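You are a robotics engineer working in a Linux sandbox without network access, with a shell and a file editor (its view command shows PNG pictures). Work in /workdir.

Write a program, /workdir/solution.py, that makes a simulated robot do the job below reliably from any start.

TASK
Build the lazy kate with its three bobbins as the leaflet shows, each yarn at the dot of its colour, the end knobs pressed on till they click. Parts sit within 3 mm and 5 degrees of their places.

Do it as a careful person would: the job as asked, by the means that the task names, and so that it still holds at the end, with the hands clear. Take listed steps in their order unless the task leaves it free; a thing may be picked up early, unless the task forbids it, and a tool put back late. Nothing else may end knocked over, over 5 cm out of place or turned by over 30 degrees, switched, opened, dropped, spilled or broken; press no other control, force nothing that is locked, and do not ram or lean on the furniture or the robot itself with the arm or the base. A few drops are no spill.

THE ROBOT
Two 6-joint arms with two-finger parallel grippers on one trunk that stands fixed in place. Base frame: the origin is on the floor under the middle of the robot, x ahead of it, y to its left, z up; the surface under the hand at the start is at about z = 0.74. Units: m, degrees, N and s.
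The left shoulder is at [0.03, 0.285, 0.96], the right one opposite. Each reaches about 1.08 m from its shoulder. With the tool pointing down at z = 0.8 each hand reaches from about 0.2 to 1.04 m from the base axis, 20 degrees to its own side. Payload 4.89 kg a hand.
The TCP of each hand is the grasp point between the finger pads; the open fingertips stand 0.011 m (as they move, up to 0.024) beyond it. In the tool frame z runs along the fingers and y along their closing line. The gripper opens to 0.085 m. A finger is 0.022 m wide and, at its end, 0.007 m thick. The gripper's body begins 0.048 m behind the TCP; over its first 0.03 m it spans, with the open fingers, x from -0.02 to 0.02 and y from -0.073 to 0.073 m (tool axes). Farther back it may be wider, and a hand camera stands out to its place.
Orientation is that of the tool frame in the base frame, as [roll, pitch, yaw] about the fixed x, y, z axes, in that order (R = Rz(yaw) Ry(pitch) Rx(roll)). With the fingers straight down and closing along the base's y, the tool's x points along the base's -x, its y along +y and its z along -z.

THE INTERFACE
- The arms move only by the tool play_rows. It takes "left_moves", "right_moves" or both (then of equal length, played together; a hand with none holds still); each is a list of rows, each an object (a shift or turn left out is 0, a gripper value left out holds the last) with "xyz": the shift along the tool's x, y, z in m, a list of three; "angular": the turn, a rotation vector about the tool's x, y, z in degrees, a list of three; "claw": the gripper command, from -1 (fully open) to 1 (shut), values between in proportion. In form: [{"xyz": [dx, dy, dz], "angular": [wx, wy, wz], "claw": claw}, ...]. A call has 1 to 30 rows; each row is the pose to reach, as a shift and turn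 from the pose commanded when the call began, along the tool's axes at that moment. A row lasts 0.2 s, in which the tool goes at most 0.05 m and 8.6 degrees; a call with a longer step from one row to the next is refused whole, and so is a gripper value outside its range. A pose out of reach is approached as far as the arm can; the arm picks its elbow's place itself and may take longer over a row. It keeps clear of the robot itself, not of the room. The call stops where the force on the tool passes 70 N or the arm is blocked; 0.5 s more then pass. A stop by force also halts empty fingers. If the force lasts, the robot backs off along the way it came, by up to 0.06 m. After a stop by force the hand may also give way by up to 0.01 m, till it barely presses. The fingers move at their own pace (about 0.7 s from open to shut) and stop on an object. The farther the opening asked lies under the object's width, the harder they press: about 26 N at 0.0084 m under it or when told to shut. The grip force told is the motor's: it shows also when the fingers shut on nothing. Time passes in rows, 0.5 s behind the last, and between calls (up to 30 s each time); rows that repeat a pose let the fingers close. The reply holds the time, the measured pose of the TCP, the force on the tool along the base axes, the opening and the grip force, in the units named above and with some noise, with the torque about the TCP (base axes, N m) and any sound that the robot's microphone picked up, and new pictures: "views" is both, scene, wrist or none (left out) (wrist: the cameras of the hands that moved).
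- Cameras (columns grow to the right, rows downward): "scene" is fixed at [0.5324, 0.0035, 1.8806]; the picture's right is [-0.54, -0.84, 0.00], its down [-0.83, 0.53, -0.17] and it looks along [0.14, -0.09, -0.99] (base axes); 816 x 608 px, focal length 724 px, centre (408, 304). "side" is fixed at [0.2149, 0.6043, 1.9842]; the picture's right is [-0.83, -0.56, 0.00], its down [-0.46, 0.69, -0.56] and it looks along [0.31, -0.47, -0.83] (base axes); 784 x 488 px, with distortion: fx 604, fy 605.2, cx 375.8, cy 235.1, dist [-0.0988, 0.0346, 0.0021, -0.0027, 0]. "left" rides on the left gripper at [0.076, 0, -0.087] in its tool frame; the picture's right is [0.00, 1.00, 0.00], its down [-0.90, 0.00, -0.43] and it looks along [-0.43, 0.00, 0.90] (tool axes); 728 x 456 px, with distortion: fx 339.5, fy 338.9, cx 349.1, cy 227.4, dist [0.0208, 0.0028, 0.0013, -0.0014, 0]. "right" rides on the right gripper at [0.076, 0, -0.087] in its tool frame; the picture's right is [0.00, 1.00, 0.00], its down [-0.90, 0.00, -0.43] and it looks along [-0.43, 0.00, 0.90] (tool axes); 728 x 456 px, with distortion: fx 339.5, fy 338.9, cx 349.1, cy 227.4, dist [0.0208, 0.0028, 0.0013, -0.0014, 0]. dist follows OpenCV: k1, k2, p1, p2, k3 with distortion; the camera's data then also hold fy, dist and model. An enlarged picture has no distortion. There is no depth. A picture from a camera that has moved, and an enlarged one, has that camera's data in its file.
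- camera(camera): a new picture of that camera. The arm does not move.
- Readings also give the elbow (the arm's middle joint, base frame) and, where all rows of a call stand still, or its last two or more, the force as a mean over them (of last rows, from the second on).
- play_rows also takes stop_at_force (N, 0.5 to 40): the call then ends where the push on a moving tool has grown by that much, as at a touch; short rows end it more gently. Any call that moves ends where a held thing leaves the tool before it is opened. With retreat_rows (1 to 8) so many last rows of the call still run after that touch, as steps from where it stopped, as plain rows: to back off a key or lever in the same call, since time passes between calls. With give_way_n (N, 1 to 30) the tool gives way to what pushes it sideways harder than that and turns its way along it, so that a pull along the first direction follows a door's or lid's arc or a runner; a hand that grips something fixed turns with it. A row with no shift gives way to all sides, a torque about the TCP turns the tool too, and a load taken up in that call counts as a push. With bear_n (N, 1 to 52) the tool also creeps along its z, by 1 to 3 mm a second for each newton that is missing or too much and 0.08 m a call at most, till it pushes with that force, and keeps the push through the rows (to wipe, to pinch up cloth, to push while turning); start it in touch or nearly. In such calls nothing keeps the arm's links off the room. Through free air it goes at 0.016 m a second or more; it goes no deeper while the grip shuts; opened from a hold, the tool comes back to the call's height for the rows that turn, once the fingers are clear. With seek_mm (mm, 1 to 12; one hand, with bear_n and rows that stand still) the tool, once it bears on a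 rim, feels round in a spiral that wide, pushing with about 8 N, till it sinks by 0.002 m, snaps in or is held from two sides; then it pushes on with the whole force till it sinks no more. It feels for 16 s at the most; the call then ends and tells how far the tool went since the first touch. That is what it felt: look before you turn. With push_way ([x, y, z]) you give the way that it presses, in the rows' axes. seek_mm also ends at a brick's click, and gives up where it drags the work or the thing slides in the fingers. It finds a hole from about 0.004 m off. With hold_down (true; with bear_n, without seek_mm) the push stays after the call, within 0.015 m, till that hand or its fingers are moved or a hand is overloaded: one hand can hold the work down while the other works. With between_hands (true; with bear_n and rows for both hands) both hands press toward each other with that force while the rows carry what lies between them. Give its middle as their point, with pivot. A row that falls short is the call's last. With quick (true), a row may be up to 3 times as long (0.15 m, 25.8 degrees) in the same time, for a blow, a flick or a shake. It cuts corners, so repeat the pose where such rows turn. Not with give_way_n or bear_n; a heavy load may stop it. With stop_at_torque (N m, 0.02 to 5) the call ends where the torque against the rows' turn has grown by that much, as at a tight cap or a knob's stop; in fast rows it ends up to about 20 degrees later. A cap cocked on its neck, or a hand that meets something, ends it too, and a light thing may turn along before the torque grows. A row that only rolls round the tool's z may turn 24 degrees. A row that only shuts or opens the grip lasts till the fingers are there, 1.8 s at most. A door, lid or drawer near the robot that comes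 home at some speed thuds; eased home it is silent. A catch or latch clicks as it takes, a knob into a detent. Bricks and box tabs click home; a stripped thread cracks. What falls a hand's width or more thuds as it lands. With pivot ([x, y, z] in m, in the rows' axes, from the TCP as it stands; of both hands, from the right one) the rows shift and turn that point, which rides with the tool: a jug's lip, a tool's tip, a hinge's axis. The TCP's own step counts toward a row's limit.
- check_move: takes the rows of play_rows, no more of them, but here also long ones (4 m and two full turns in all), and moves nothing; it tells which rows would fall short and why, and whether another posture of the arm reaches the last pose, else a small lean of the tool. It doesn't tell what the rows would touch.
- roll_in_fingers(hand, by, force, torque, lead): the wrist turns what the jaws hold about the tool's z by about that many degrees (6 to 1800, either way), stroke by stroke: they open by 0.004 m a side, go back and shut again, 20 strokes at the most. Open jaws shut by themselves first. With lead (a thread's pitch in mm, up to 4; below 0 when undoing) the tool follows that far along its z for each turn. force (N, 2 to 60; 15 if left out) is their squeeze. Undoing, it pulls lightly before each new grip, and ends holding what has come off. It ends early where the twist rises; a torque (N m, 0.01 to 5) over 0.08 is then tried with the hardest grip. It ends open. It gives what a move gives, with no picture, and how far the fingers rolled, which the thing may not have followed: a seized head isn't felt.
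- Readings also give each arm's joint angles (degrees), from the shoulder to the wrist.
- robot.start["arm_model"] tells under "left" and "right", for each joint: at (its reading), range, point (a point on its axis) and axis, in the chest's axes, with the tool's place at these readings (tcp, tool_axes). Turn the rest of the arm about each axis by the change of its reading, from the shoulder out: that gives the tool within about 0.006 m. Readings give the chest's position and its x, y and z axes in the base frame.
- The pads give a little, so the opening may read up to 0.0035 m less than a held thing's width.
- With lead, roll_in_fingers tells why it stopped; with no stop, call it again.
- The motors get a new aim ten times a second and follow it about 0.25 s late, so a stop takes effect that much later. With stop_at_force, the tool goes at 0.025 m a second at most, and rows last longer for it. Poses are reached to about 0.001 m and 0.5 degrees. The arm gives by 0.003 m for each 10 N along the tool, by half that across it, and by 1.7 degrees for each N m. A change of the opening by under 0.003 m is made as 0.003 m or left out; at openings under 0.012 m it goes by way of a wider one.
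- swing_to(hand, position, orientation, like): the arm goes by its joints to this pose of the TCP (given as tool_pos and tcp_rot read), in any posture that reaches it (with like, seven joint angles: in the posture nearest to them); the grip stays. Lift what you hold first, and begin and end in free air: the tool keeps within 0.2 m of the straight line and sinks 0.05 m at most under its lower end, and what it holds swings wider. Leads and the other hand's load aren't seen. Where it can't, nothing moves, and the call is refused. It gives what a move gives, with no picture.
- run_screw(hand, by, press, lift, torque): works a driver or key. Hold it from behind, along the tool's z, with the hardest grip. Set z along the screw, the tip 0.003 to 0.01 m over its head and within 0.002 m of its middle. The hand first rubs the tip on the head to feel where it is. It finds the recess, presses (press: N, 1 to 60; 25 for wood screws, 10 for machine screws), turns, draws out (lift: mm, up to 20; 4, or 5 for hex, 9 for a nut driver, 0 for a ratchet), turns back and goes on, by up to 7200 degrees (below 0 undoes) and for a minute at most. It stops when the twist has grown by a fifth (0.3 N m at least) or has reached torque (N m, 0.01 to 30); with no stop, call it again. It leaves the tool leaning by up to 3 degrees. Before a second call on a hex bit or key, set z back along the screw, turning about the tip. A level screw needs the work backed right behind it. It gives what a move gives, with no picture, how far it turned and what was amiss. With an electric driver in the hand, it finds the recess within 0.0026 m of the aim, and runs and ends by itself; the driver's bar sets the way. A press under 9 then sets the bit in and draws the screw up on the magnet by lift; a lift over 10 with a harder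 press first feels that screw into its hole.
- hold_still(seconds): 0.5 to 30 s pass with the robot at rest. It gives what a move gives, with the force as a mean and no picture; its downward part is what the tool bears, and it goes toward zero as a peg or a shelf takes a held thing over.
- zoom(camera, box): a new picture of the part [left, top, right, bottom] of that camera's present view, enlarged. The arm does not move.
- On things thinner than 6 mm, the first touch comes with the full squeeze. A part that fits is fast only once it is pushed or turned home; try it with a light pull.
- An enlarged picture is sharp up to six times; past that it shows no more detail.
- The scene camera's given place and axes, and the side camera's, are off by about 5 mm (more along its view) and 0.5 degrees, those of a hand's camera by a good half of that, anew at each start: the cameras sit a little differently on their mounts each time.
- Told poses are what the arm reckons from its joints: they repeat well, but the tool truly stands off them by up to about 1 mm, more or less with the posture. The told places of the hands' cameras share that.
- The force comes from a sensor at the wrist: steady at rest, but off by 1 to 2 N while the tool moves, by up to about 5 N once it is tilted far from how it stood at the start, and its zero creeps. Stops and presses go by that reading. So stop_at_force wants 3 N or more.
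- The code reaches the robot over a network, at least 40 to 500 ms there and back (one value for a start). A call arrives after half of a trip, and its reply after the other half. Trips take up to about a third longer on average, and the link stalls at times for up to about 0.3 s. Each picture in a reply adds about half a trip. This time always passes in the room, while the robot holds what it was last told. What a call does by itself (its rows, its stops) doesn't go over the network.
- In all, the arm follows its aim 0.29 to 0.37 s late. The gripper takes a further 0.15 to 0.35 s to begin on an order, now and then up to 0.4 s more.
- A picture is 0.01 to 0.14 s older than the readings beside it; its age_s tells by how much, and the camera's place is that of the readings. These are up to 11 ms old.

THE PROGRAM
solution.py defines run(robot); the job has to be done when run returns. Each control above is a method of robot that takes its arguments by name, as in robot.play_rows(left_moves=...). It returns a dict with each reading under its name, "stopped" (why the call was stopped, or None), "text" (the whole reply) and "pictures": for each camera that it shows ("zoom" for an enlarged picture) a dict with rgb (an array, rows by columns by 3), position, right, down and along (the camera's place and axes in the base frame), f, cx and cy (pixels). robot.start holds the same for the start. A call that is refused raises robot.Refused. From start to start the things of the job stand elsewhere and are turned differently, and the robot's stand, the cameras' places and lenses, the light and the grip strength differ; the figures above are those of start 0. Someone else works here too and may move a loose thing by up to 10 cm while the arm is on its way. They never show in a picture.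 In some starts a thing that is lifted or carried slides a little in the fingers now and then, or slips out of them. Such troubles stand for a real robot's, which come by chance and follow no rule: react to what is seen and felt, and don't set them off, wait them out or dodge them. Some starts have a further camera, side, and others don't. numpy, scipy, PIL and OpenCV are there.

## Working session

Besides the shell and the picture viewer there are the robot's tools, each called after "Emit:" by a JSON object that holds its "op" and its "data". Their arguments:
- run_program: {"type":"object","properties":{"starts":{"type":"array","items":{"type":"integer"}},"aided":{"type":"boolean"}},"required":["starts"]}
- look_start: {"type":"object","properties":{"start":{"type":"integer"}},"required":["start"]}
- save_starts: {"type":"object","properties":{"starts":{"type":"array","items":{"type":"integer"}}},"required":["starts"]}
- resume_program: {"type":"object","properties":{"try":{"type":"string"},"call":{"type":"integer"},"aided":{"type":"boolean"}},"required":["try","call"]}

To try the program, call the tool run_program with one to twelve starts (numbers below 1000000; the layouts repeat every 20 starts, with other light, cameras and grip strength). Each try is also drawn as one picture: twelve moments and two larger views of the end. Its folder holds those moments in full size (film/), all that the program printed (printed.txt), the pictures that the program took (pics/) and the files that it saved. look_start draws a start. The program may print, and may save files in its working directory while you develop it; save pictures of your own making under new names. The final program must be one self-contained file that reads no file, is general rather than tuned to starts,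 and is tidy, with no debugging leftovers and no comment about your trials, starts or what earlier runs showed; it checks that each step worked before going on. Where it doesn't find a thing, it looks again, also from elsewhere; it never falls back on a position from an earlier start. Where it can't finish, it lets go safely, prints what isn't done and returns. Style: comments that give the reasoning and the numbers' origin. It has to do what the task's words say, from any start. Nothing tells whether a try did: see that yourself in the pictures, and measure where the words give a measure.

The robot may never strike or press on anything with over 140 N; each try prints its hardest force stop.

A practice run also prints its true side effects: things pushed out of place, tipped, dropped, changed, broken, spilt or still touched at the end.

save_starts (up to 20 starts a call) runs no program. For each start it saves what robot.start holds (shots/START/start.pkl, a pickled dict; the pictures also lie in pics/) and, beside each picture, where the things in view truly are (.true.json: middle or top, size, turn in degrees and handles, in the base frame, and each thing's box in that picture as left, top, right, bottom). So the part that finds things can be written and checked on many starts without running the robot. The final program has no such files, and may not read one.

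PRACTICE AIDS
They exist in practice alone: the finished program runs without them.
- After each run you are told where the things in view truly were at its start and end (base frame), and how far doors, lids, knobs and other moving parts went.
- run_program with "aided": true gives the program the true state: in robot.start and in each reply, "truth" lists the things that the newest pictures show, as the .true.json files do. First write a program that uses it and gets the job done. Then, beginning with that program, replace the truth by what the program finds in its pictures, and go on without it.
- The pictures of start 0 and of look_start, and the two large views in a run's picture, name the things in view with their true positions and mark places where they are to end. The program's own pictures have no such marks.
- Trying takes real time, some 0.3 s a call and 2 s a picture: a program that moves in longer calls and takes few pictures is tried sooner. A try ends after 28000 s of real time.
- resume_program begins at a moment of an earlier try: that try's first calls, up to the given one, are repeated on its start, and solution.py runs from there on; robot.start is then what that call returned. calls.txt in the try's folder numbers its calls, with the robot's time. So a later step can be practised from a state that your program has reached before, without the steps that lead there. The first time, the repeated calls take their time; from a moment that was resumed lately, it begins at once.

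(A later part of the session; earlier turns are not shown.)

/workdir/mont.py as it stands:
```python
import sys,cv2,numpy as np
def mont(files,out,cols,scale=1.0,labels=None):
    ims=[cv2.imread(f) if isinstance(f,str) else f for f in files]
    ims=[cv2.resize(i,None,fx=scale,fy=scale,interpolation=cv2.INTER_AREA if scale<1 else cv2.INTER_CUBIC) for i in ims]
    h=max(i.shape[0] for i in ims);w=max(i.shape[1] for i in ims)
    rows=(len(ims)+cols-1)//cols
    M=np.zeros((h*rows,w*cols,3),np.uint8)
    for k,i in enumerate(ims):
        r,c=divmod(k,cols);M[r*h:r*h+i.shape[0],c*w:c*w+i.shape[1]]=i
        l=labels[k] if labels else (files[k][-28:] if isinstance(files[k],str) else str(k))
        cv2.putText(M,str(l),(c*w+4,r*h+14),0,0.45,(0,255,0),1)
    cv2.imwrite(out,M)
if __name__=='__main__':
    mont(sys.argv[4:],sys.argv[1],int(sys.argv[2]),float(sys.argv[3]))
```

View /workdir/m.png

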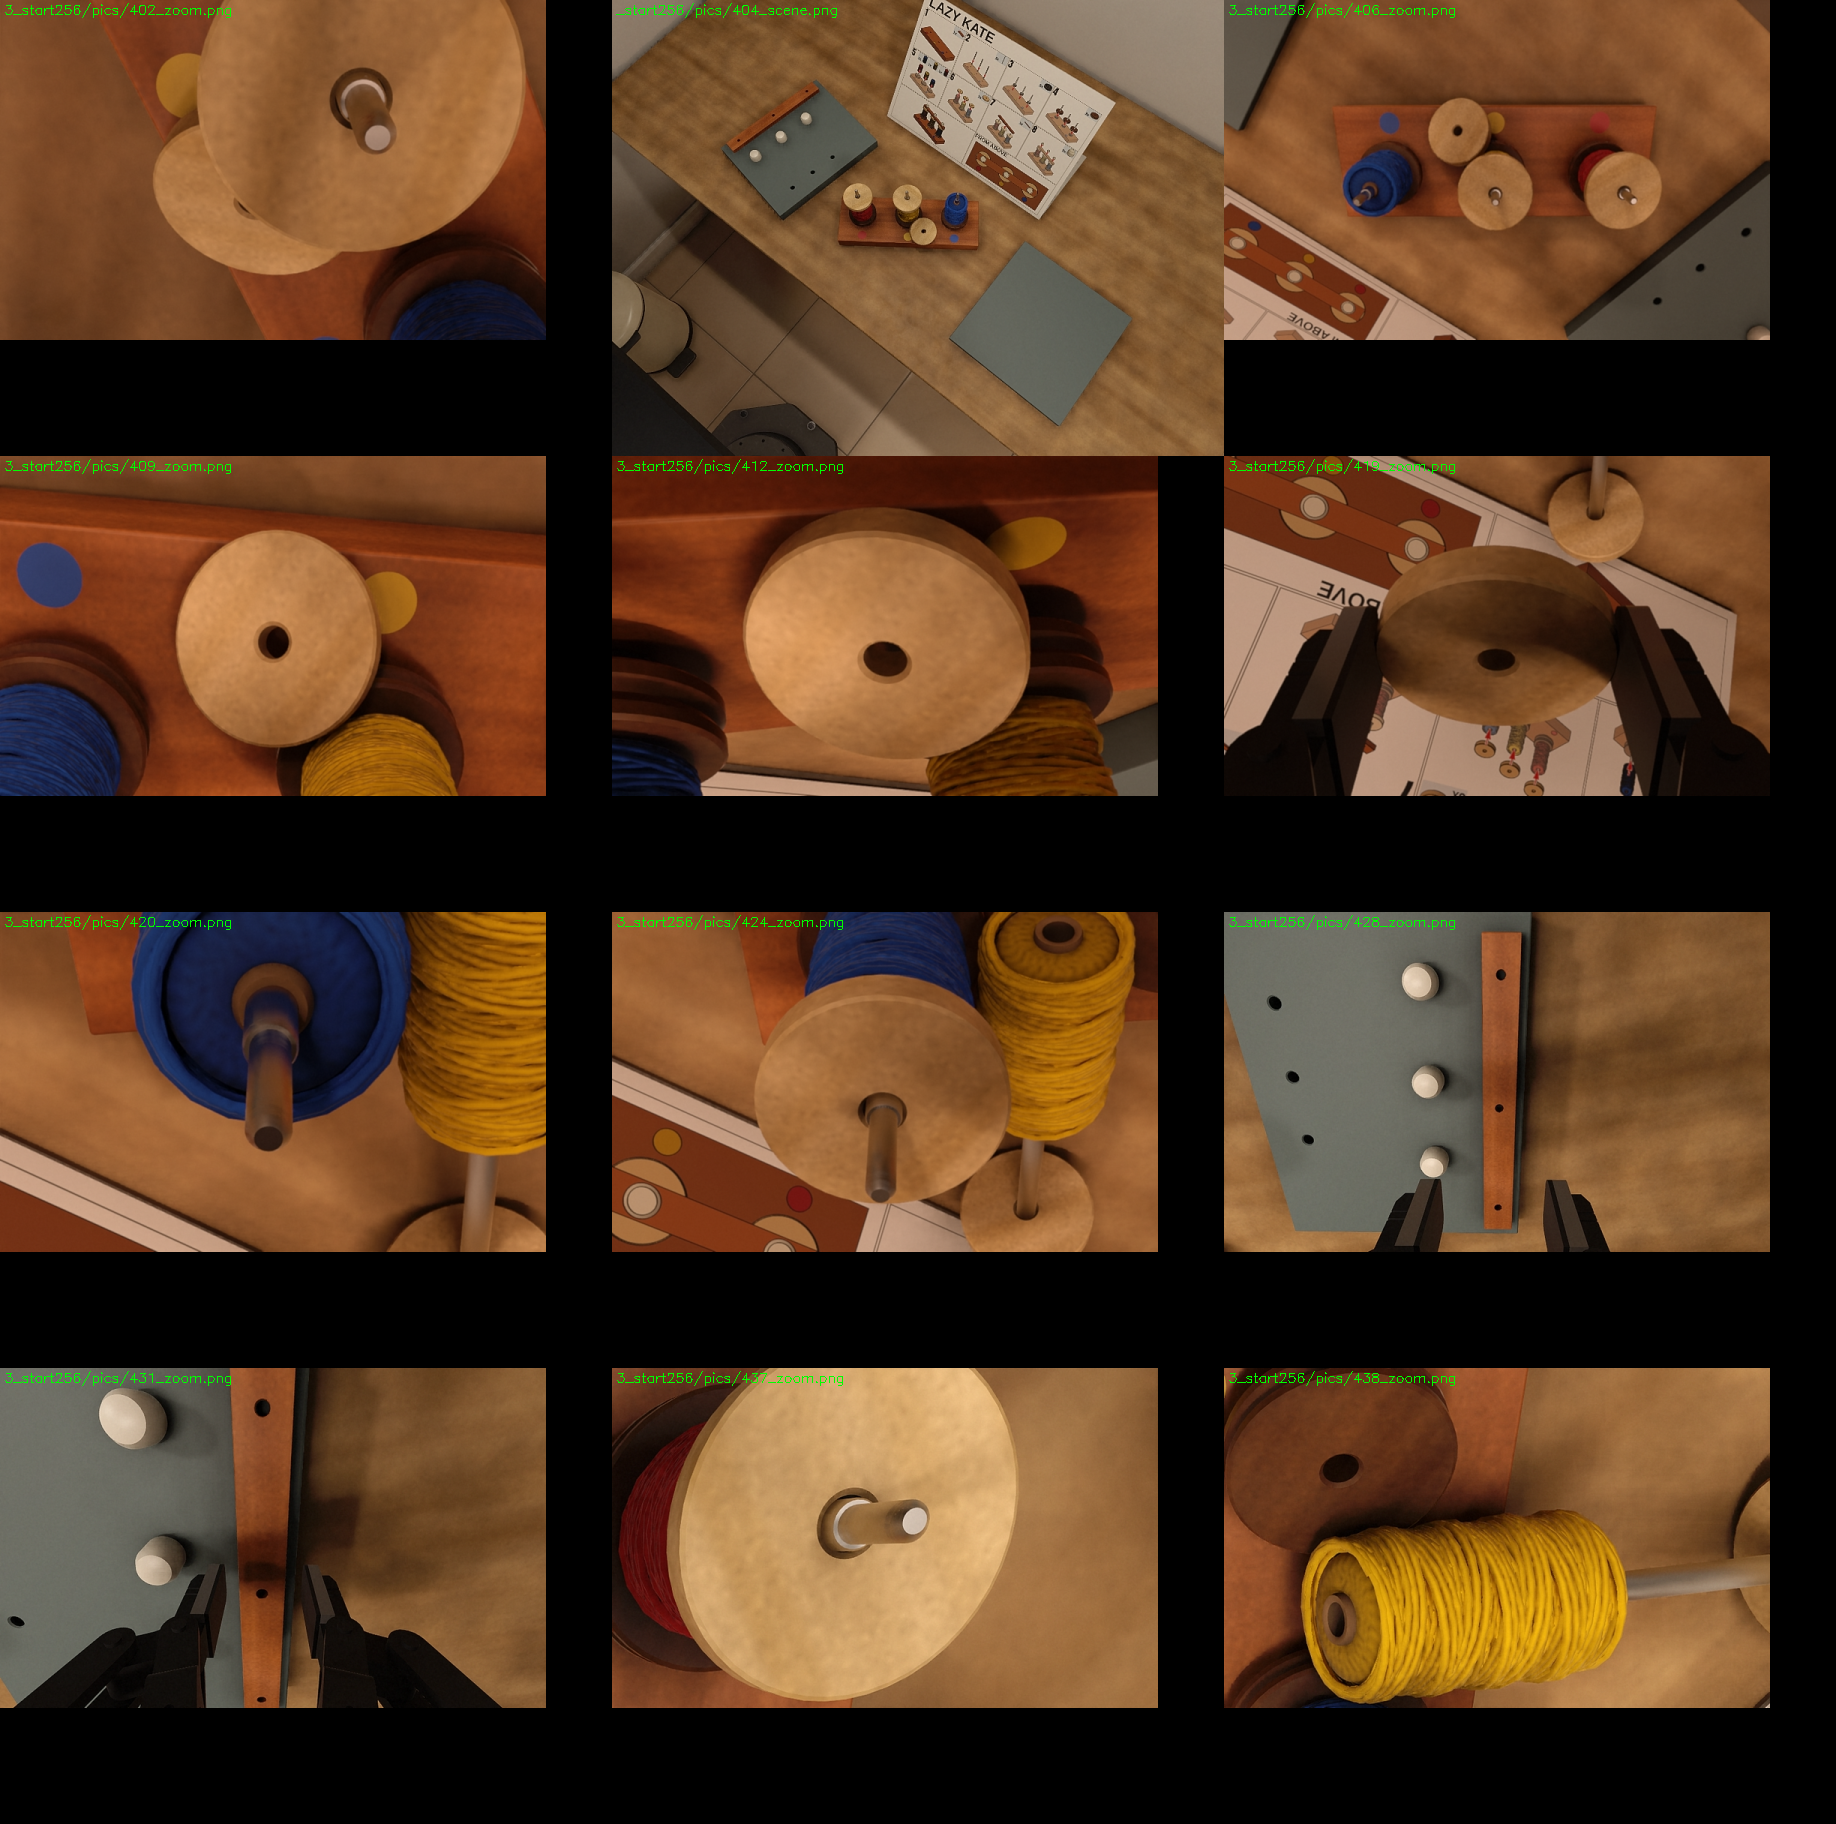

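Emit:
{"op": "run_program", "data": {"starts": [260,261,262,263,264,265,266,267,268,269,270,271]}}

```text
start 260: the program ran to its end; ended at 688 s after 357 calls; force stops 0; side effects: none; picture: runs/034_start260/film.png
truly, at the start (base frame, m): lazy kate base middle [0.648, -0.033, 0.756], turned -127.0 degrees; steel rod middle [0.648, 0.243, 0.822], turned -98.0 degrees; brake washer middle [0.67, 0.291, 0.772], turned -98.0 degrees; grooved whorl middle [0.617, -0.29, 0.759], turned -87.0 degrees; wound core middle [0.796, -0.368, 0.787], turned -87.0 degrees; bobbin flange middle [0.693, -0.262, 0.757], turned -12.0 degrees; steel rod middle [0.703, 0.235, 0.822], turned -98.0 degrees; brake washer middle [0.74, 0.281, 0.772], turned -98.0 degrees; grooved whorl middle [0.622, -0.377, 0.759], turned -87.0 degrees; wound core middle [0.863, -0.439, 0.775], turned 108.0 degrees; bobbin flange middle [0.712, -0.358, 0.757], turned 138.0 degrees; steel rod middle [0.757, 0.227, 0.822], turned -98.0 degrees; brake washer middle [0.809, 0.271, 0.772], turned -98.0 degrees; grooved whorl middle [0.626, -0.464, 0.759], turned -87.0 degrees; wound core middle [0.769, -0.256, 0.787], turned -138.0 degrees; bobbin flange middle [0.702, -0.475, 0.757], turned -77.0 degrees
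truly, at the end (base frame, m): lazy kate base middle [0.648, -0.033, 0.756], turned -127.0 degrees; steel rod middle [0.653, -0.036, 0.827], turned -97.0 degrees; brake washer middle [0.71, 0.039, 0.777], turned -127.0 degrees; grooved whorl middle [0.71, 0.039, 0.789], turned -84.0 degrees; wound core middle [0.71, 0.039, 0.831], turned -87.0 degrees; bobbin flange middle [0.653, -0.036, 0.871], turned -12.0 degrees; steel rod middle [0.71, 0.039, 0.827], turned -97.0 degrees; brake washer middle [0.596, -0.112, 0.777], turned -117.0 degrees; grooved whorl middle [0.653, -0.037, 0.789], turned -84.0 degrees; wound core middle [0.653, -0.037, 0.831], turned 108.0 degrees; bobbin flange middle [0.711, 0.039, 0.871], turned 137.0 degrees; steel rod middle [0.596, -0.112, 0.827], turned -97.0 degrees; brake washer middle [0.653, -0.036, 0.777], turned -101.0 degrees; grooved whorl middle [0.596, -0.112, 0.789], turned -85.0 degrees; wound core middle [0.596, -0.112, 0.831], turned -138.0 degrees; bobbin flange middle [0.596, -0.112, 0.871], turned -76.0 degrees
The lazy kate is built.

start 261: the program ran to its end; ended at 739 s after 386 calls; force stops 0; side effects: none; picture: runs/034_start261/film.png
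truly, at the start (base frame, m): lazy kate base middle [0.636, 0.096, 0.756], turned -157.0 degrees; steel rod middle [0.588, 0.288, 0.822], turned -74.0 degrees; brake washer middle [0.589, 0.341, 0.772], turned -74.0 degrees; grooved whorl middle [0.573, -0.178, 0.759], turned -90.0 degrees; wound core middle [0.742, -0.245, 0.787], turned 14.0 degrees; bobbin flange middle [0.656, -0.148, 0.757], turned -81.0 degrees; steel rod middle [0.641, 0.302, 0.822], turned -74.0 degrees; brake washer middle [0.656, 0.36, 0.772], turned -74.0 degrees; grooved whorl middle [0.573, -0.265, 0.759], turned -90.0 degrees; wound core middle [0.847, -0.326, 0.761], turned 94.0 degrees; bobbin flange middle [0.66, -0.265, 0.757], turned -90.0 degrees; steel rod middle [0.694, 0.317, 0.822], turned -74.0 degrees; brake washer middle [0.724, 0.378, 0.772], turned -74.0 degrees; grooved whorl middle [0.551, -0.341, 0.759], turned -19.0 degrees; wound core middle [0.747, -0.178, 0.787], turned -90.0 degrees; bobbin flange middle [0.66, -0.352, 0.757], turned -90.0 degrees
truly, at the end (base frame, m): lazy kate base middle [0.636, 0.096, 0.756], turned -157.0 degrees; steel rod middle [0.726, 0.128, 0.827], turned -74.0 degrees; brake washer middle [0.639, 0.091, 0.777], turned -67.0 degrees; grooved whorl middle [0.727, 0.128, 0.789], turned -151.0 degrees; wound core middle [0.726, 0.128, 0.831], turned -6.0 degrees; bobbin flange middle [0.551, 0.054, 0.871], turned -80.0 degrees; steel rod middle [0.639, 0.091, 0.827], turned -76.0 degrees; brake washer middle [0.551, 0.053, 0.777], turned -55.0 degrees; grooved whorl middle [0.639, 0.091, 0.789], turned -106.0 degrees; wound core middle [0.639, 0.091, 0.831], turned 135.0 degrees; bobbin flange middle [0.639, 0.091, 0.871], turned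 -90.0 degrees; steel rod middle [0.551, 0.053, 0.827], turned -74.0 degrees; brake washer middle [0.726, 0.128, 0.777], turned -62.0 degrees; grooved whorl middle [0.551, 0.053, 0.789], turned -10.0 degrees; wound core middle [0.551, 0.054, 0.831], turned -89.0 degrees; bobbin flange middle [0.726, 0.128, 0.871], turned -158.0 degrees
The lazy kate is built.

start 262: the program ran to its end; ended at 680 s after 369 calls; force stops 0; side effects: none; picture: runs/034_start262/film.png
truly, at the start (base frame, m): lazy kate base middle [0.662, -0.046, 0.756], turned 170.0 degrees; steel rod middle [0.62, 0.207, 0.822], turned -92.0 degrees; brake washer middle [0.636, 0.257, 0.772], turned -92.0 degrees; grooved whorl middle [0.618, -0.282, 0.759], turned -87.0 degrees; wound core middle [0.791, -0.336, 0.787], turned 74.0 degrees; bobbin flange middle [0.723, -0.248, 0.757], turned -75.0 degrees; steel rod middle [0.675, 0.205, 0.822], turned -92.0 degrees; brake washer middle [0.706, 0.255, 0.772], turned -92.0 degrees; grooved whorl middle [0.623, -0.369, 0.759], turned -87.0 degrees; wound core middle [0.827, -0.474, 0.787], turned -133.0 degrees; bobbin flange middle [0.709, -0.365, 0.757], turned -87.0 degrees; steel rod middle [0.73, 0.204, 0.822], turned -92.0 degrees; brake washer middle [0.776, 0.253, 0.772], turned -92.0 degrees; grooved whorl middle [0.594, -0.461, 0.759], turned 125.0 degrees; wound core middle [0.792, -0.274, 0.787], turned -87.0 degrees; bobbin flange middle [0.719, -0.476, 0.757], turned 153.0 degrees
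truly, at the end (base frame, m): lazy kate base middle [0.662, -0.046, 0.756], turned 170.0 degrees; steel rod middle [0.568, -0.035, 0.827], turned -92.0 degrees; brake washer middle [0.567, -0.036, 0.777], turned -100.0 degrees; grooved whorl middle [0.567, -0.035, 0.789], turned -85.0 degrees; wound core middle [0.754, -0.068, 0.831], turned 114.0 degrees; bobbin flange middle [0.755, -0.068, 0.871], turned -75.0 degrees; steel rod middle [0.754, -0.069, 0.827], turned -98.0 degrees; brake washer middle [0.661, -0.052, 0.777], turned -92.0 degrees; grooved whorl middle [0.661, -0.052, 0.789], turned -80.0 degrees; wound core middle [0.661, -0.052, 0.831], turned -135.0 degrees; bobbin flange middle [0.568, -0.035, 0.871], turned -80.0 degrees; steel rod middle [0.661, -0.052, 0.827], turned -92.0 degrees; brake washer middle [0.754, -0.069, 0.777], turned -25.0 degrees; grooved whorl middle [0.754, -0.069, 0.789], turned 130.0 degrees; wound core middle [0.567, -0.035, 0.831], turned -86.0 degrees; bobbin flange middle [0.661, -0.052, 0.871], turned 167.0 degrees
Setback: the yellow core has left the fingers
The lazy kate is built.

start 263: the program ran to its end; ended at 782 s after 378 calls; force stops 0; side effects: none; picture: runs/034_start263/film.png
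truly, at the start (base frame, m): lazy kate base middle [0.645, 0.006, 0.756], turned -143.0 degrees; steel rod middle [0.563, 0.209, 0.822], turned -89.0 degrees; brake washer middle [0.577, 0.26, 0.772], turned -89.0 degrees; grooved whorl middle [0.577, -0.198, 0.759], turned -138.0 degrees; wound core middle [0.74, -0.302, 0.787], turned -147.0 degrees; bobbin flange middle [0.66, -0.228, 0.757], turned -90.0 degrees; steel rod middle [0.618, 0.21, 0.822], turned -89.0 degrees; brake washer middle [0.647, 0.261, 0.772], turned -89.0 degrees; grooved whorl middle [0.573, -0.315, 0.759], turned -90.0 degrees; wound core middle [0.842, -0.367, 0.775], turned 3.0 degrees; bobbin flange middle [0.66, -0.315, 0.757], turned -90.0 degrees; steel rod middle [0.673, 0.211, 0.822], turned -89.0 degrees; brake washer middle [0.717, 0.262, 0.772], turned -89.0 degrees; grooved whorl middle [0.551, -0.431, 0.759], turned -33.0 degrees; wound core middle [0.748, -0.198, 0.787], turned 52.0 degrees; bobbin flange middle [0.66, -0.402, 0.757], turned -90.0 degrees
truly, at the end (base frame, m): lazy kate base middle [0.645, 0.006, 0.756], turned -143.0 degrees; steel rod middle [0.725, 0.058, 0.827], turned -89.0 degrees; brake washer middle [0.649, 0.001, 0.777], turned -89.0 degrees; grooved whorl middle [0.573, -0.055, 0.789], turned -129.0 degrees; wound core middle [0.725, 0.058, 0.831], turned -147.0 degrees; bobbin flange middle [0.725, 0.058, 0.871], turned -90.0 degrees; steel rod middle [0.649, 0.001, 0.827], turned -88.0 degrees; brake washer middle [0.573, -0.056, 0.777], turned -88.0 degrees; grooved whorl middle [0.725, 0.058, 0.789], turned -90.0 degrees; wound core middle [0.649, 0.001, 0.831], turned 3.0 degrees; bobbin flange middle [0.649, 0.001, 0.871], turned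 -90.0 degrees; steel rod middle [0.573, -0.056, 0.827], turned -89.0 degrees; brake washer middle [0.725, 0.058, 0.777], turned -89.0 degrees; grooved whorl middle [0.649, 0.001, 0.789], turned -35.0 degrees; wound core middle [0.573, -0.056, 0.831], turned 53.0 degrees; bobbin flange middle [0.573, -0.056, 0.871], turned -90.0 degrees
The lazy kate is built.

start 264: the program ran to its end; ended at 737 s after 371 calls; force stops 0; side effects: none; picture: runs/034_start264/film.png
truly, at the start (base frame, m): lazy kate base middle [0.645, 0.035, 0.756], turned 25.0 degrees; steel rod middle [0.588, 0.259, 0.822], turned -74.0 degrees; brake washer middle [0.588, 0.312, 0.772], turned -74.0 degrees; grooved whorl middle [0.573, -0.178, 0.759], turned -90.0 degrees; wound core middle [0.747, -0.265, 0.787], turned -90.0 degrees; bobbin flange middle [0.672, -0.164, 0.757], turned 60.0 degrees; steel rod middle [0.64, 0.274, 0.822], turned -74.0 degrees; brake washer middle [0.655, 0.331, 0.772], turned -74.0 degrees; grooved whorl middle [0.573, -0.265, 0.759], turned -90.0 degrees; wound core middle [0.783, -0.389, 0.787], turned 173.0 degrees; bobbin flange middle [0.66, -0.265, 0.757], turned -90.0 degrees; steel rod middle [0.693, 0.289, 0.822], turned -74.0 degrees; brake washer middle [0.723, 0.351, 0.772], turned -74.0 degrees; grooved whorl middle [0.584, -0.361, 0.759], turned 16.0 degrees; wound core middle [0.747, -0.178, 0.787], turned -90.0 degrees; bobbin flange middle [0.673, -0.375, 0.757], turned 12.0 degrees
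truly, at the end (base frame, m): lazy kate base middle [0.645, 0.035, 0.756], turned 25.0 degrees; steel rod middle [0.642, 0.041, 0.827], turned -74.0 degrees; brake washer middle [0.643, 0.04, 0.777], turned -56.0 degrees; grooved whorl middle [0.643, 0.04, 0.789], turned -86.0 degrees; wound core middle [0.556, 0.001, 0.831], turned -90.0 degrees; bobbin flange middle [0.556, 0.001, 0.871], turned 60.0 degrees; steel rod middle [0.729, 0.08, 0.827], turned -74.0 degrees; brake washer middle [0.729, 0.08, 0.777], turned -65.0 degrees; grooved whorl middle [0.729, 0.08, 0.789], turned -121.0 degrees; wound core middle [0.643, 0.041, 0.831], turned 167.0 degrees; bobbin flange middle [0.643, 0.041, 0.871], turned -90.0 degrees; steel rod middle [0.556, 0.001, 0.827], turned -76.0 degrees; brake washer middle [0.556, 0.001, 0.777], turned -58.0 degrees; grooved whorl middle [0.556, 0.001, 0.789], turned -25.0 degrees; wound core middle [0.729, 0.08, 0.831], turned -151.0 degrees; bobbin flange middle [0.729, 0.08, 0.871], turned 14.0 degrees
Setback: the yellow core is not where it was
The lazy kate is built.

start 265: the program ran to its end; ended at 628 s after 367 calls; force stops 0; side effects: none; picture: runs/034_start265/film.png
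truly, at the start (base frame, m): lazy kate base middle [0.66, 0.03, 0.756], turned -39.0 degrees; steel rod middle [0.624, 0.254, 0.822], turned -85.0 degrees; brake washer middle [0.635, 0.307, 0.772], turned -85.0 degrees; grooved whorl middle [0.616, -0.19, 0.759], turned -88.0 degrees; wound core middle [0.803, -0.33, 0.787], turned -53.0 degrees; bobbin flange middle [0.72, -0.173, 0.757], turned -3.0 degrees; steel rod middle [0.679, 0.26, 0.822], turned -85.0 degrees; brake washer middle [0.704, 0.313, 0.772], turned -85.0 degrees; grooved whorl middle [0.62, -0.277, 0.759], turned -88.0 degrees; wound core middle [0.891, -0.323, 0.775], turned 74.0 degrees; bobbin flange middle [0.707, -0.25, 0.757], turned -83.0 degrees; steel rod middle [0.734, 0.265, 0.822], turned -85.0 degrees; brake washer middle [0.774, 0.32, 0.772], turned -85.0 degrees; grooved whorl middle [0.624, -0.383, 0.759], turned 121.0 degrees; wound core middle [0.79, -0.182, 0.787], turned -88.0 degrees; bobbin flange middle [0.71, -0.36, 0.757], turned -88.0 degrees
truly, at the end (base frame, m): lazy kate base middle [0.66, 0.03, 0.756], turned -39.0 degrees; steel rod middle [0.737, -0.025, 0.827], turned -84.0 degrees; brake washer middle [0.59, 0.095, 0.777], turned -84.0 degrees; grooved whorl middle [0.737, -0.025, 0.789], turned -88.0 degrees; wound core middle [0.59, 0.095, 0.831], turned -52.0 degrees; bobbin flange middle [0.737, -0.025, 0.871], turned -13.0 degrees; steel rod middle [0.59, 0.095, 0.827], turned -84.0 degrees; brake washer middle [0.737, -0.025, 0.777], turned -73.0 degrees; grooved whorl middle [0.664, 0.035, 0.789], turned -86.0 degrees; wound core middle [0.664, 0.035, 0.831], turned 75.0 degrees; bobbin flange middle [0.59, 0.095, 0.871], turned -112.0 degrees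; steel rod middle [0.664, 0.035, 0.827], turned -84.0 degrees; brake washer middle [0.664, 0.035, 0.777], turned -77.0 degrees; grooved whorl middle [0.59, 0.095, 0.789], turned 126.0 degrees; wound core middle [0.737, -0.025, 0.831], turned -88.0 degrees; bobbin flange middle [0.664, 0.035, 0.871], turned -87.0 degrees
Setback: the washer is not where it was
The lazy kate is built.

start 266: the program ran to its end; ended at 784 s after 398 calls; force stops 0; side effects: none; picture: runs/034_start266/film.png
truly, at the start (base frame, m): lazy kate base middle [0.742, -0.006, 0.756], turned -10.0 degrees; steel rod middle [0.668, 0.227, 0.822], turned -75.0 degrees; brake washer middle [0.669, 0.28, 0.772], turned -75.0 degrees; grooved whorl middle [0.674, -0.202, 0.759], turned -93.0 degrees; wound core middle [0.879, -0.351, 0.787], turned -76.0 degrees; bobbin flange middle [0.761, -0.222, 0.757], turned -93.0 degrees; steel rod middle [0.721, 0.241, 0.822], turned -75.0 degrees; brake washer middle [0.737, 0.298, 0.772], turned -75.0 degrees; grooved whorl middle [0.669, -0.289, 0.759], turned -93.0 degrees; wound core middle [0.94, -0.417, 0.76], turned 91.0 degrees; bobbin flange middle [0.756, -0.293, 0.757], turned -93.0 degrees; steel rod middle [0.774, 0.255, 0.822], turned -75.0 degrees; brake washer middle [0.805, 0.316, 0.772], turned -75.0 degrees; grooved whorl middle [0.632, -0.378, 0.759], turned -24.0 degrees; wound core middle [0.847, -0.211, 0.787], turned -93.0 degrees; bobbin flange middle [0.795, -0.417, 0.757], turned -26.0 degrees
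truly, at the end (base frame, m): lazy kate base middle [0.742, -0.006, 0.756], turned -10.0 degrees; steel rod middle [0.837, -0.016, 0.827], turned -75.0 degrees; brake washer middle [0.837, -0.017, 0.777], turned -66.0 degrees; grooved whorl middle [0.837, -0.016, 0.789], turned -94.0 degrees; wound core middle [0.649, 0.016, 0.831], turned -76.0 degrees; bobbin flange middle [0.649, 0.016, 0.871], turned -53.0 degrees; steel rod middle [0.65, 0.017, 0.827], turned -75.0 degrees; brake washer middle [0.65, 0.017, 0.777], turned -55.0 degrees; grooved whorl middle [0.743, 0.001, 0.789], turned -95.0 degrees; wound core middle [0.743, 0.0, 0.831], turned 105.0 degrees; bobbin flange middle [0.837, -0.016, 0.871], turned -94.0 degrees; steel rod middle [0.743, 0.0, 0.827], turned -74.0 degrees; brake washer middle [0.743, 0.0, 0.777], turned -68.0 degrees; grooved whorl middle [0.65, 0.017, 0.789], turned -20.0 degrees; wound core middle [0.837, -0.016, 0.831], turned -79.0 degrees; bobbin flange middle [0.743, 0.0, 0.871], turned -25.0 degrees
Setback: the blue core is not where it was
The lazy kate is built.

start 267: the program ran to its end; ended at 601 s after 350 calls; force stops 0; side effects: none; picture: runs/034_start267/film.png
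truly, at the start (base frame, m): lazy kate base middle [0.628, -0.019, 0.756], turned 5.0 degrees; steel rod middle [0.525, 0.217, 0.822], turned -97.0 degrees; brake washer middle [0.546, 0.266, 0.772], turned -97.0 degrees; grooved whorl middle [0.578, -0.192, 0.759], turned -16.0 degrees; wound core middle [0.747, -0.315, 0.787], turned -90.0 degrees; bobbin flange middle [0.66, -0.228, 0.757], turned -90.0 degrees; steel rod middle [0.579, 0.21, 0.822], turned -97.0 degrees; brake washer middle [0.615, 0.257, 0.772], turned -97.0 degrees; grooved whorl middle [0.57, -0.281, 0.759], turned -27.0 degrees; wound core middle [0.821, -0.399, 0.775], turned 17.0 degrees; bobbin flange middle [0.672, -0.328, 0.757], turned -134.0 degrees; steel rod middle [0.634, 0.203, 0.822], turned -97.0 degrees; brake washer middle [0.685, 0.248, 0.772], turned -97.0 degrees; grooved whorl middle [0.535, -0.396, 0.759], turned -119.0 degrees; wound core middle [0.728, -0.232, 0.787], turned -5.0 degrees; bobbin flange middle [0.664, -0.434, 0.757], turned 47.0 degrees
truly, at the end (base frame, m): lazy kate base middle [0.628, -0.019, 0.756], turned 5.0 degrees; steel rod middle [0.723, -0.005, 0.827], turned -97.0 degrees; brake washer middle [0.533, -0.021, 0.777], turned -107.0 degrees; grooved whorl middle [0.628, -0.013, 0.789], turned -13.0 degrees; wound core middle [0.533, -0.021, 0.831], turned -90.0 degrees; bobbin flange middle [0.533, -0.021, 0.871], turned -90.0 degrees; steel rod middle [0.628, -0.013, 0.827], turned -97.0 degrees; brake washer middle [0.723, -0.005, 0.777], turned -110.0 degrees; grooved whorl middle [0.533, -0.021, 0.789], turned -25.0 degrees; wound core middle [0.628, -0.013, 0.831], turned 17.0 degrees; bobbin flange middle [0.628, -0.013, 0.871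], turned -133.0 degrees; steel rod middle [0.533, -0.021, 0.827], turned -97.0 degrees; brake washer middle [0.628, -0.013, 0.777], turned -105.0 degrees; grooved whorl middle [0.722, -0.005, 0.789], turned -118.0 degrees; wound core middle [0.722, -0.005, 0.831], turned -5.0 degrees; bobbin flange middle [0.723, -0.005, 0.871], turned 47.0 degrees
The lazy kate is built.

start 268: the program ran to its end; ended at 721 s after 404 calls; force stops 0; side effects: none; picture: runs/034_start268/film.png
truly, at the start (base frame, m): lazy kate base middle [0.74, -0.062, 0.756], turned 106.0 degrees; steel rod middle [0.705, 0.152, 0.822], turned -88.0 degrees; brake washer middle [0.718, 0.203, 0.772], turned -88.0 degrees; grooved whorl middle [0.673, -0.278, 0.759], turned -90.0 degrees; wound core middle [0.847, -0.365, 0.787], turned -90.0 degrees; bobbin flange middle [0.76, -0.278, 0.757], turned -90.0 degrees; steel rod middle [0.76, 0.154, 0.822], turned -88.0 degrees; brake washer middle [0.788, 0.206, 0.772], turned -88.0 degrees; grooved whorl middle [0.673, -0.365, 0.759], turned -90.0 degrees; wound core middle [0.95, -0.448, 0.761], turned -94.0 degrees; bobbin flange middle [0.76, -0.365, 0.757], turned -90.0 degrees; steel rod middle [0.815, 0.156, 0.822], turned -88.0 degrees; brake washer middle [0.858, 0.208, 0.772], turned -88.0 degrees; grooved whorl middle [0.673, -0.452, 0.759], turned -90.0 degrees; wound core middle [0.83, -0.271, 0.787], turned 50.0 degrees; bobbin flange middle [0.776, -0.48, 0.757], turned 63.0 degrees
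truly, at the end (base frame, m): lazy kate base middle [0.74, -0.062, 0.756], turned 106.0 degrees; steel rod middle [0.734, -0.063, 0.827], turned -88.0 degrees; brake washer middle [0.734, -0.063, 0.777], turned -92.0 degrees; grooved whorl middle [0.76, -0.155, 0.789], turned -90.0 degrees; wound core middle [0.76, -0.154, 0.831], turned -90.0 degrees; bobbin flange middle [0.76, -0.155, 0.871], turned -90.0 degrees; steel rod middle [0.76, -0.154, 0.827], turned -87.0 degrees; brake washer middle [0.707, 0.028, 0.777], turned -87.0 degrees; grooved whorl middle [0.734, -0.063, 0.789], turned -90.0 degrees; wound core middle [0.734, -0.063, 0.831], turned -105.0 degrees; bobbin flange middle [0.734, -0.063, 0.871], turned -90.0 degrees; steel rod middle [0.707, 0.028, 0.827], turned -88.0 degrees; brake washer middle [0.76, -0.155, 0.777], turned -11.0 degrees; grooved whorl middle [0.708, 0.028, 0.789], turned -90.0 degrees; wound core middle [0.707, 0.028, 0.831], turned 50.0 degrees; bobbin flange middle [0.707, 0.028, 0.871], turned 64.0 degrees
The lazy kate is built.

start 269: the program ran to its end; ended at 846 s after 401 calls; force stops 0; side effects: none; picture: runs/034_start269/film.png
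truly, at the start (base frame, m): lazy kate base middle [0.674, -0.031, 0.756], turned 156.0 degrees; steel rod middle [0.651, 0.197, 0.822], turned -81.0 degrees; brake washer middle [0.658, 0.25, 0.772], turned -81.0 degrees; grooved whorl middle [0.628, -0.277, 0.759], turned -91.0 degrees; wound core middle [0.785, -0.351, 0.787], turned 115.0 degrees; bobbin flange middle [0.715, -0.277, 0.757], turned -91.0 degrees; steel rod middle [0.705, 0.205, 0.822], turned -81.0 degrees; brake washer middle [0.727, 0.261, 0.772], turned -81.0 degrees; grooved whorl middle [0.627, -0.364, 0.759], turned -91.0 degrees; wound core middle [0.831, -0.479, 0.787], turned -35.0 degrees; bobbin flange middle [0.714, -0.364, 0.757], turned -91.0 degrees; steel rod middle [0.76, 0.214, 0.822], turned -81.0 degrees; brake washer middle [0.796, 0.271, 0.772], turned -81.0 degrees; grooved whorl middle [0.585, -0.474, 0.759], turned -178.0 degrees; wound core middle [0.765, -0.178, 0.761], turned 3.0 degrees; bobbin flange middle [0.714, -0.451, 0.757], turned -91.0 degrees
truly, at the end (base frame, m): lazy kate base middle [0.674, -0.031, 0.756], turned 156.0 degrees; steel rod middle [0.758, -0.075, 0.827], turned -81.0 degrees; brake washer middle [0.671, -0.036, 0.777], turned -69.0 degrees; grooved whorl middle [0.585, 0.003, 0.789], turned -82.0 degrees; wound core middle [0.758, -0.075, 0.831], turned 112.0 degrees; bobbin flange middle [0.585, 0.003, 0.871], turned 162.0 degrees; steel rod middle [0.672, -0.036, 0.827], turned -81.0 degrees; brake washer middle [0.758, -0.075, 0.777], turned -20.0 degrees; grooved whorl middle [0.671, -0.036, 0.789], turned -91.0 degrees; wound core middle [0.672, -0.036, 0.831], turned -34.0 degrees; bobbin flange middle [0.672, -0.036,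 0.871], turned -91.0 degrees; steel rod middle [0.585, 0.003, 0.827], turned -81.0 degrees; brake washer middle [0.585, 0.003, 0.777], turned -73.0 degrees; grooved whorl middle [0.758, -0.075, 0.789], turned -176.0 degrees; wound core middle [0.585, 0.003, 0.831], turned -105.0 degrees; bobbin flange middle [0.758, -0.075, 0.871], turned -91.0 degrees
Setback: the blue core is not where it was
Setback: the flange has left the fingers
The lazy kate is built.

start 270: the program ran to its end; ended at 717 s after 367 calls; force stops 0; side effects: none; picture: runs/034_start270/film.png
truly, at the start (base frame, m): lazy kate base middle [0.683, 0.108, 0.756], turned 155.0 degrees; steel rod middle [0.623, 0.298, 0.822], turned -79.0 degrees; brake washer middle [0.627, 0.35, 0.772], turned -79.0 degrees; grooved whorl middle [0.614, -0.137, 0.759], turned 134.0 degrees; wound core middle [0.797, -0.265, 0.787], turned -90.0 degrees; bobbin flange middle [0.71, -0.178, 0.757], turned -90.0 degrees; steel rod middle [0.677, 0.308, 0.822], turned -79.0 degrees; brake washer middle [0.696, 0.364, 0.772], turned -79.0 degrees; grooved whorl middle [0.623, -0.265, 0.759], turned -90.0 degrees; wound core middle [0.822, -0.374, 0.787], turned -128.0 degrees; bobbin flange middle [0.71, -0.265, 0.757], turned -90.0 degrees; steel rod middle [0.731, 0.319, 0.822], turned -79.0 degrees; brake washer middle [0.765, 0.378, 0.772], turned -79.0 degrees; grooved whorl middle [0.595, -0.346, 0.759], turned -29.0 degrees; wound core middle [0.797, -0.15, 0.787], turned -15.0 degrees; bobbin flange middle [0.71, -0.352, 0.757], turned -90.0 degrees
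truly, at the end (base frame, m): lazy kate base middle [0.683, 0.108, 0.756], turned 155.0 degrees; steel rod middle [0.767, 0.062, 0.827], turned -79.0 degrees; brake washer middle [0.594, 0.142, 0.777], turned -70.0 degrees; grooved whorl middle [0.594, 0.142, 0.789], turned 140.0 degrees; wound core middle [0.767, 0.062, 0.831], turned 180.0 degrees; bobbin flange middle [0.767, 0.062, 0.871], turned -150.0 degrees; steel rod middle [0.594, 0.142, 0.827], turned -80.0 degrees; brake washer middle [0.767, 0.062, 0.777], turned -65.0 degrees; grooved whorl middle [0.767, 0.062, 0.789], turned -135.0 degrees; wound core middle [0.68, 0.102, 0.831], turned -128.0 degrees; bobbin flange middle [0.594, 0.142, 0.871], turned -90.0 degrees; steel rod middle [0.681, 0.102, 0.827], turned -79.0 degrees; brake washer middle [0.681, 0.102, 0.777], turned -71.0 degrees; grooved whorl middle [0.681, 0.102, 0.789], turned -28.0 degrees; wound core middle [0.594, 0.142, 0.831], turned -15.0 degrees; bobbin flange middle [0.68, 0.102, 0.871], turned -90.0 degrees
Setback: the whorl is not where it was
The lazy kate is built.

start 271: the program ran to its end; ended at 707 s after 363 calls; force stops 0; side effects: none; picture: runs/034_start271/film.png
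truly, at the start (base frame, m): lazy kate base middle [0.706, -0.095, 0.756], turned -85.0 degrees; steel rod middle [0.647, 0.152, 0.822], turned -93.0 degrees; brake washer middle [0.665, 0.202, 0.772], turned -93.0 degrees; grooved whorl middle [0.623, -0.328, 0.759], turned -90.0 degrees; wound core middle [0.797, -0.415, 0.787], turned -90.0 degrees; bobbin flange middle [0.71, -0.328, 0.757], turned -90.0 degrees; steel rod middle [0.702, 0.149, 0.822], turned -93.0 degrees; brake washer middle [0.735, 0.198, 0.772], turned -93.0 degrees; grooved whorl middle [0.623, -0.415, 0.759], turned -90.0 degrees; wound core middle [0.887, -0.478, 0.775], turned 32.0 degrees; bobbin flange middle [0.71, -0.415, 0.757], turned -90.0 degrees; steel rod middle [0.757, 0.146, 0.822], turned -93.0 degrees; brake washer middle [0.805, 0.194, 0.772], turned -93.0 degrees; grooved whorl middle [0.623, -0.502, 0.759], turned -90.0 degrees; wound core middle [0.785, -0.355, 0.787], turned 79.0 degrees; bobbin flange middle [0.71, -0.502, 0.757], turned -90.0 degrees
truly, at the end (base frame, m): lazy kate base middle [0.706, -0.095, 0.756], turned -85.0 degrees; steel rod middle [0.712, -0.094, 0.827], turned -94.0 degrees; brake washer middle [0.721, -0.189, 0.777], turned -94.0 degrees; grooved whorl middle [0.721, -0.188, 0.789], turned -90.0 degrees; wound core middle [0.703, 0.001, 0.831], turned -60.0 degrees; bobbin flange middle [0.703, 0.0, 0.871], turned -90.0 degrees; steel rod middle [0.721, -0.189, 0.827], turned -94.0 degrees; brake washer middle [0.703, 0.0, 0.777], turned -96.0 degrees; grooved whorl middle [0.703, 0.001, 0.789], turned -90.0 degrees; wound core middle [0.712, -0.094, 0.831], turned 31.0 degrees; bobbin flange middle [0.712, -0.094, 0.871], turned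 -90.0 degrees; steel rod middle [0.703, 0.0, 0.827], turned -94.0 degrees; brake washer middle [0.712, -0.094, 0.777], turned -95.0 degrees; grooved whorl middle [0.712, -0.094, 0.789], turned -90.0 degrees; wound core middle [0.721, -0.189, 0.831], turned 79.0 degrees; bobbin flange middle [0.721, -0.189, 0.871], turned -90.0 degrees
The lazy kate is built.
```

```bash
cd /workdir && ls runs/034_start260 runs/034_start260/film && python - <<'E'
import cv2,glob
from mont import mont
ims=[];L=[]
for d in sorted(glob.glob('runs/034_*')):
    f=sorted(glob.glob(d+'/pics/*_zoom.png'))[-1]
    ims.append(f);L.append(d[-3:])
im=cv2.imread('runs/034_start260/film.png');print(im.shape)
print(cv2.imread(sorted(glob.glob('runs/034_start260/film/*'))[-1]).shape)
E
```

```text
runs/034_start260:
calls.txt
film
film.png
pics
printed.txt
solution.py

runs/034_start260/film:
00_0s.png
01_19s.png
02_64s.png
03_91s.png
04_117s.png
05_151s.png
06_218s.png
07_274s.png
08_343s.png
09_430s.png
10_594s.png
11_688s.png
(1000, 1280, 3)
(400, 640, 3)
```

View /workdir/runs/034_start269/film.png

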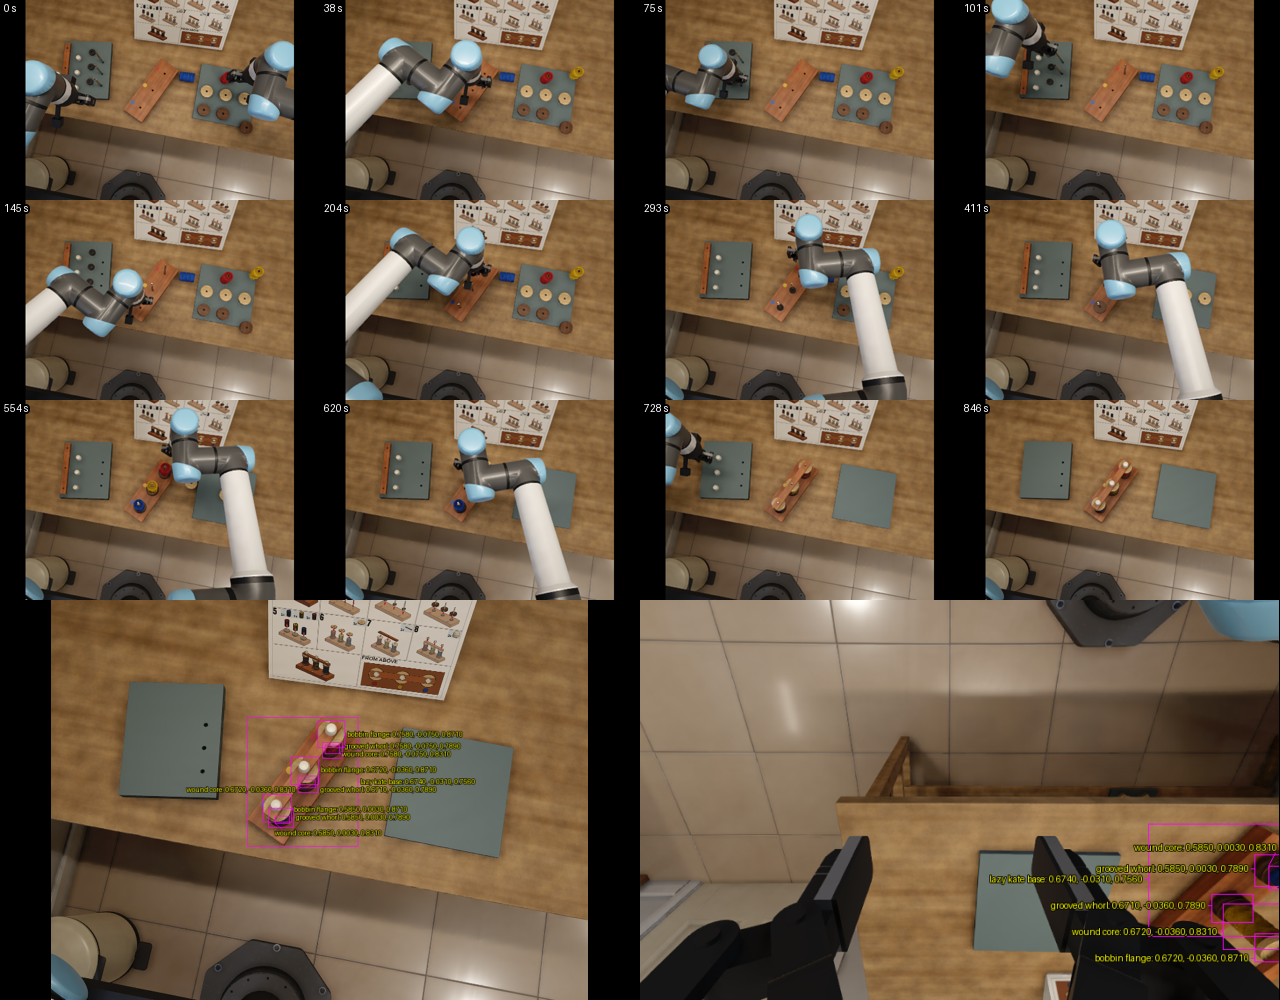

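```bash
cd /workdir && cat > ends.py <<'E'
import cv2,glob,sys,numpy as np
from mont import mont
ims=[];L=[]
for d in sorted(glob.glob('runs/%s_*'%sys.argv[1])):
    f=sorted(glob.glob(d+'/film/*'))[-1];im=cv2.imread(f)
    ims.append(im);L.append(d[-6:])
mont(ims,'m.png',3,1.0,L)
E
python ends.py 034
```

```text
(no output)
```

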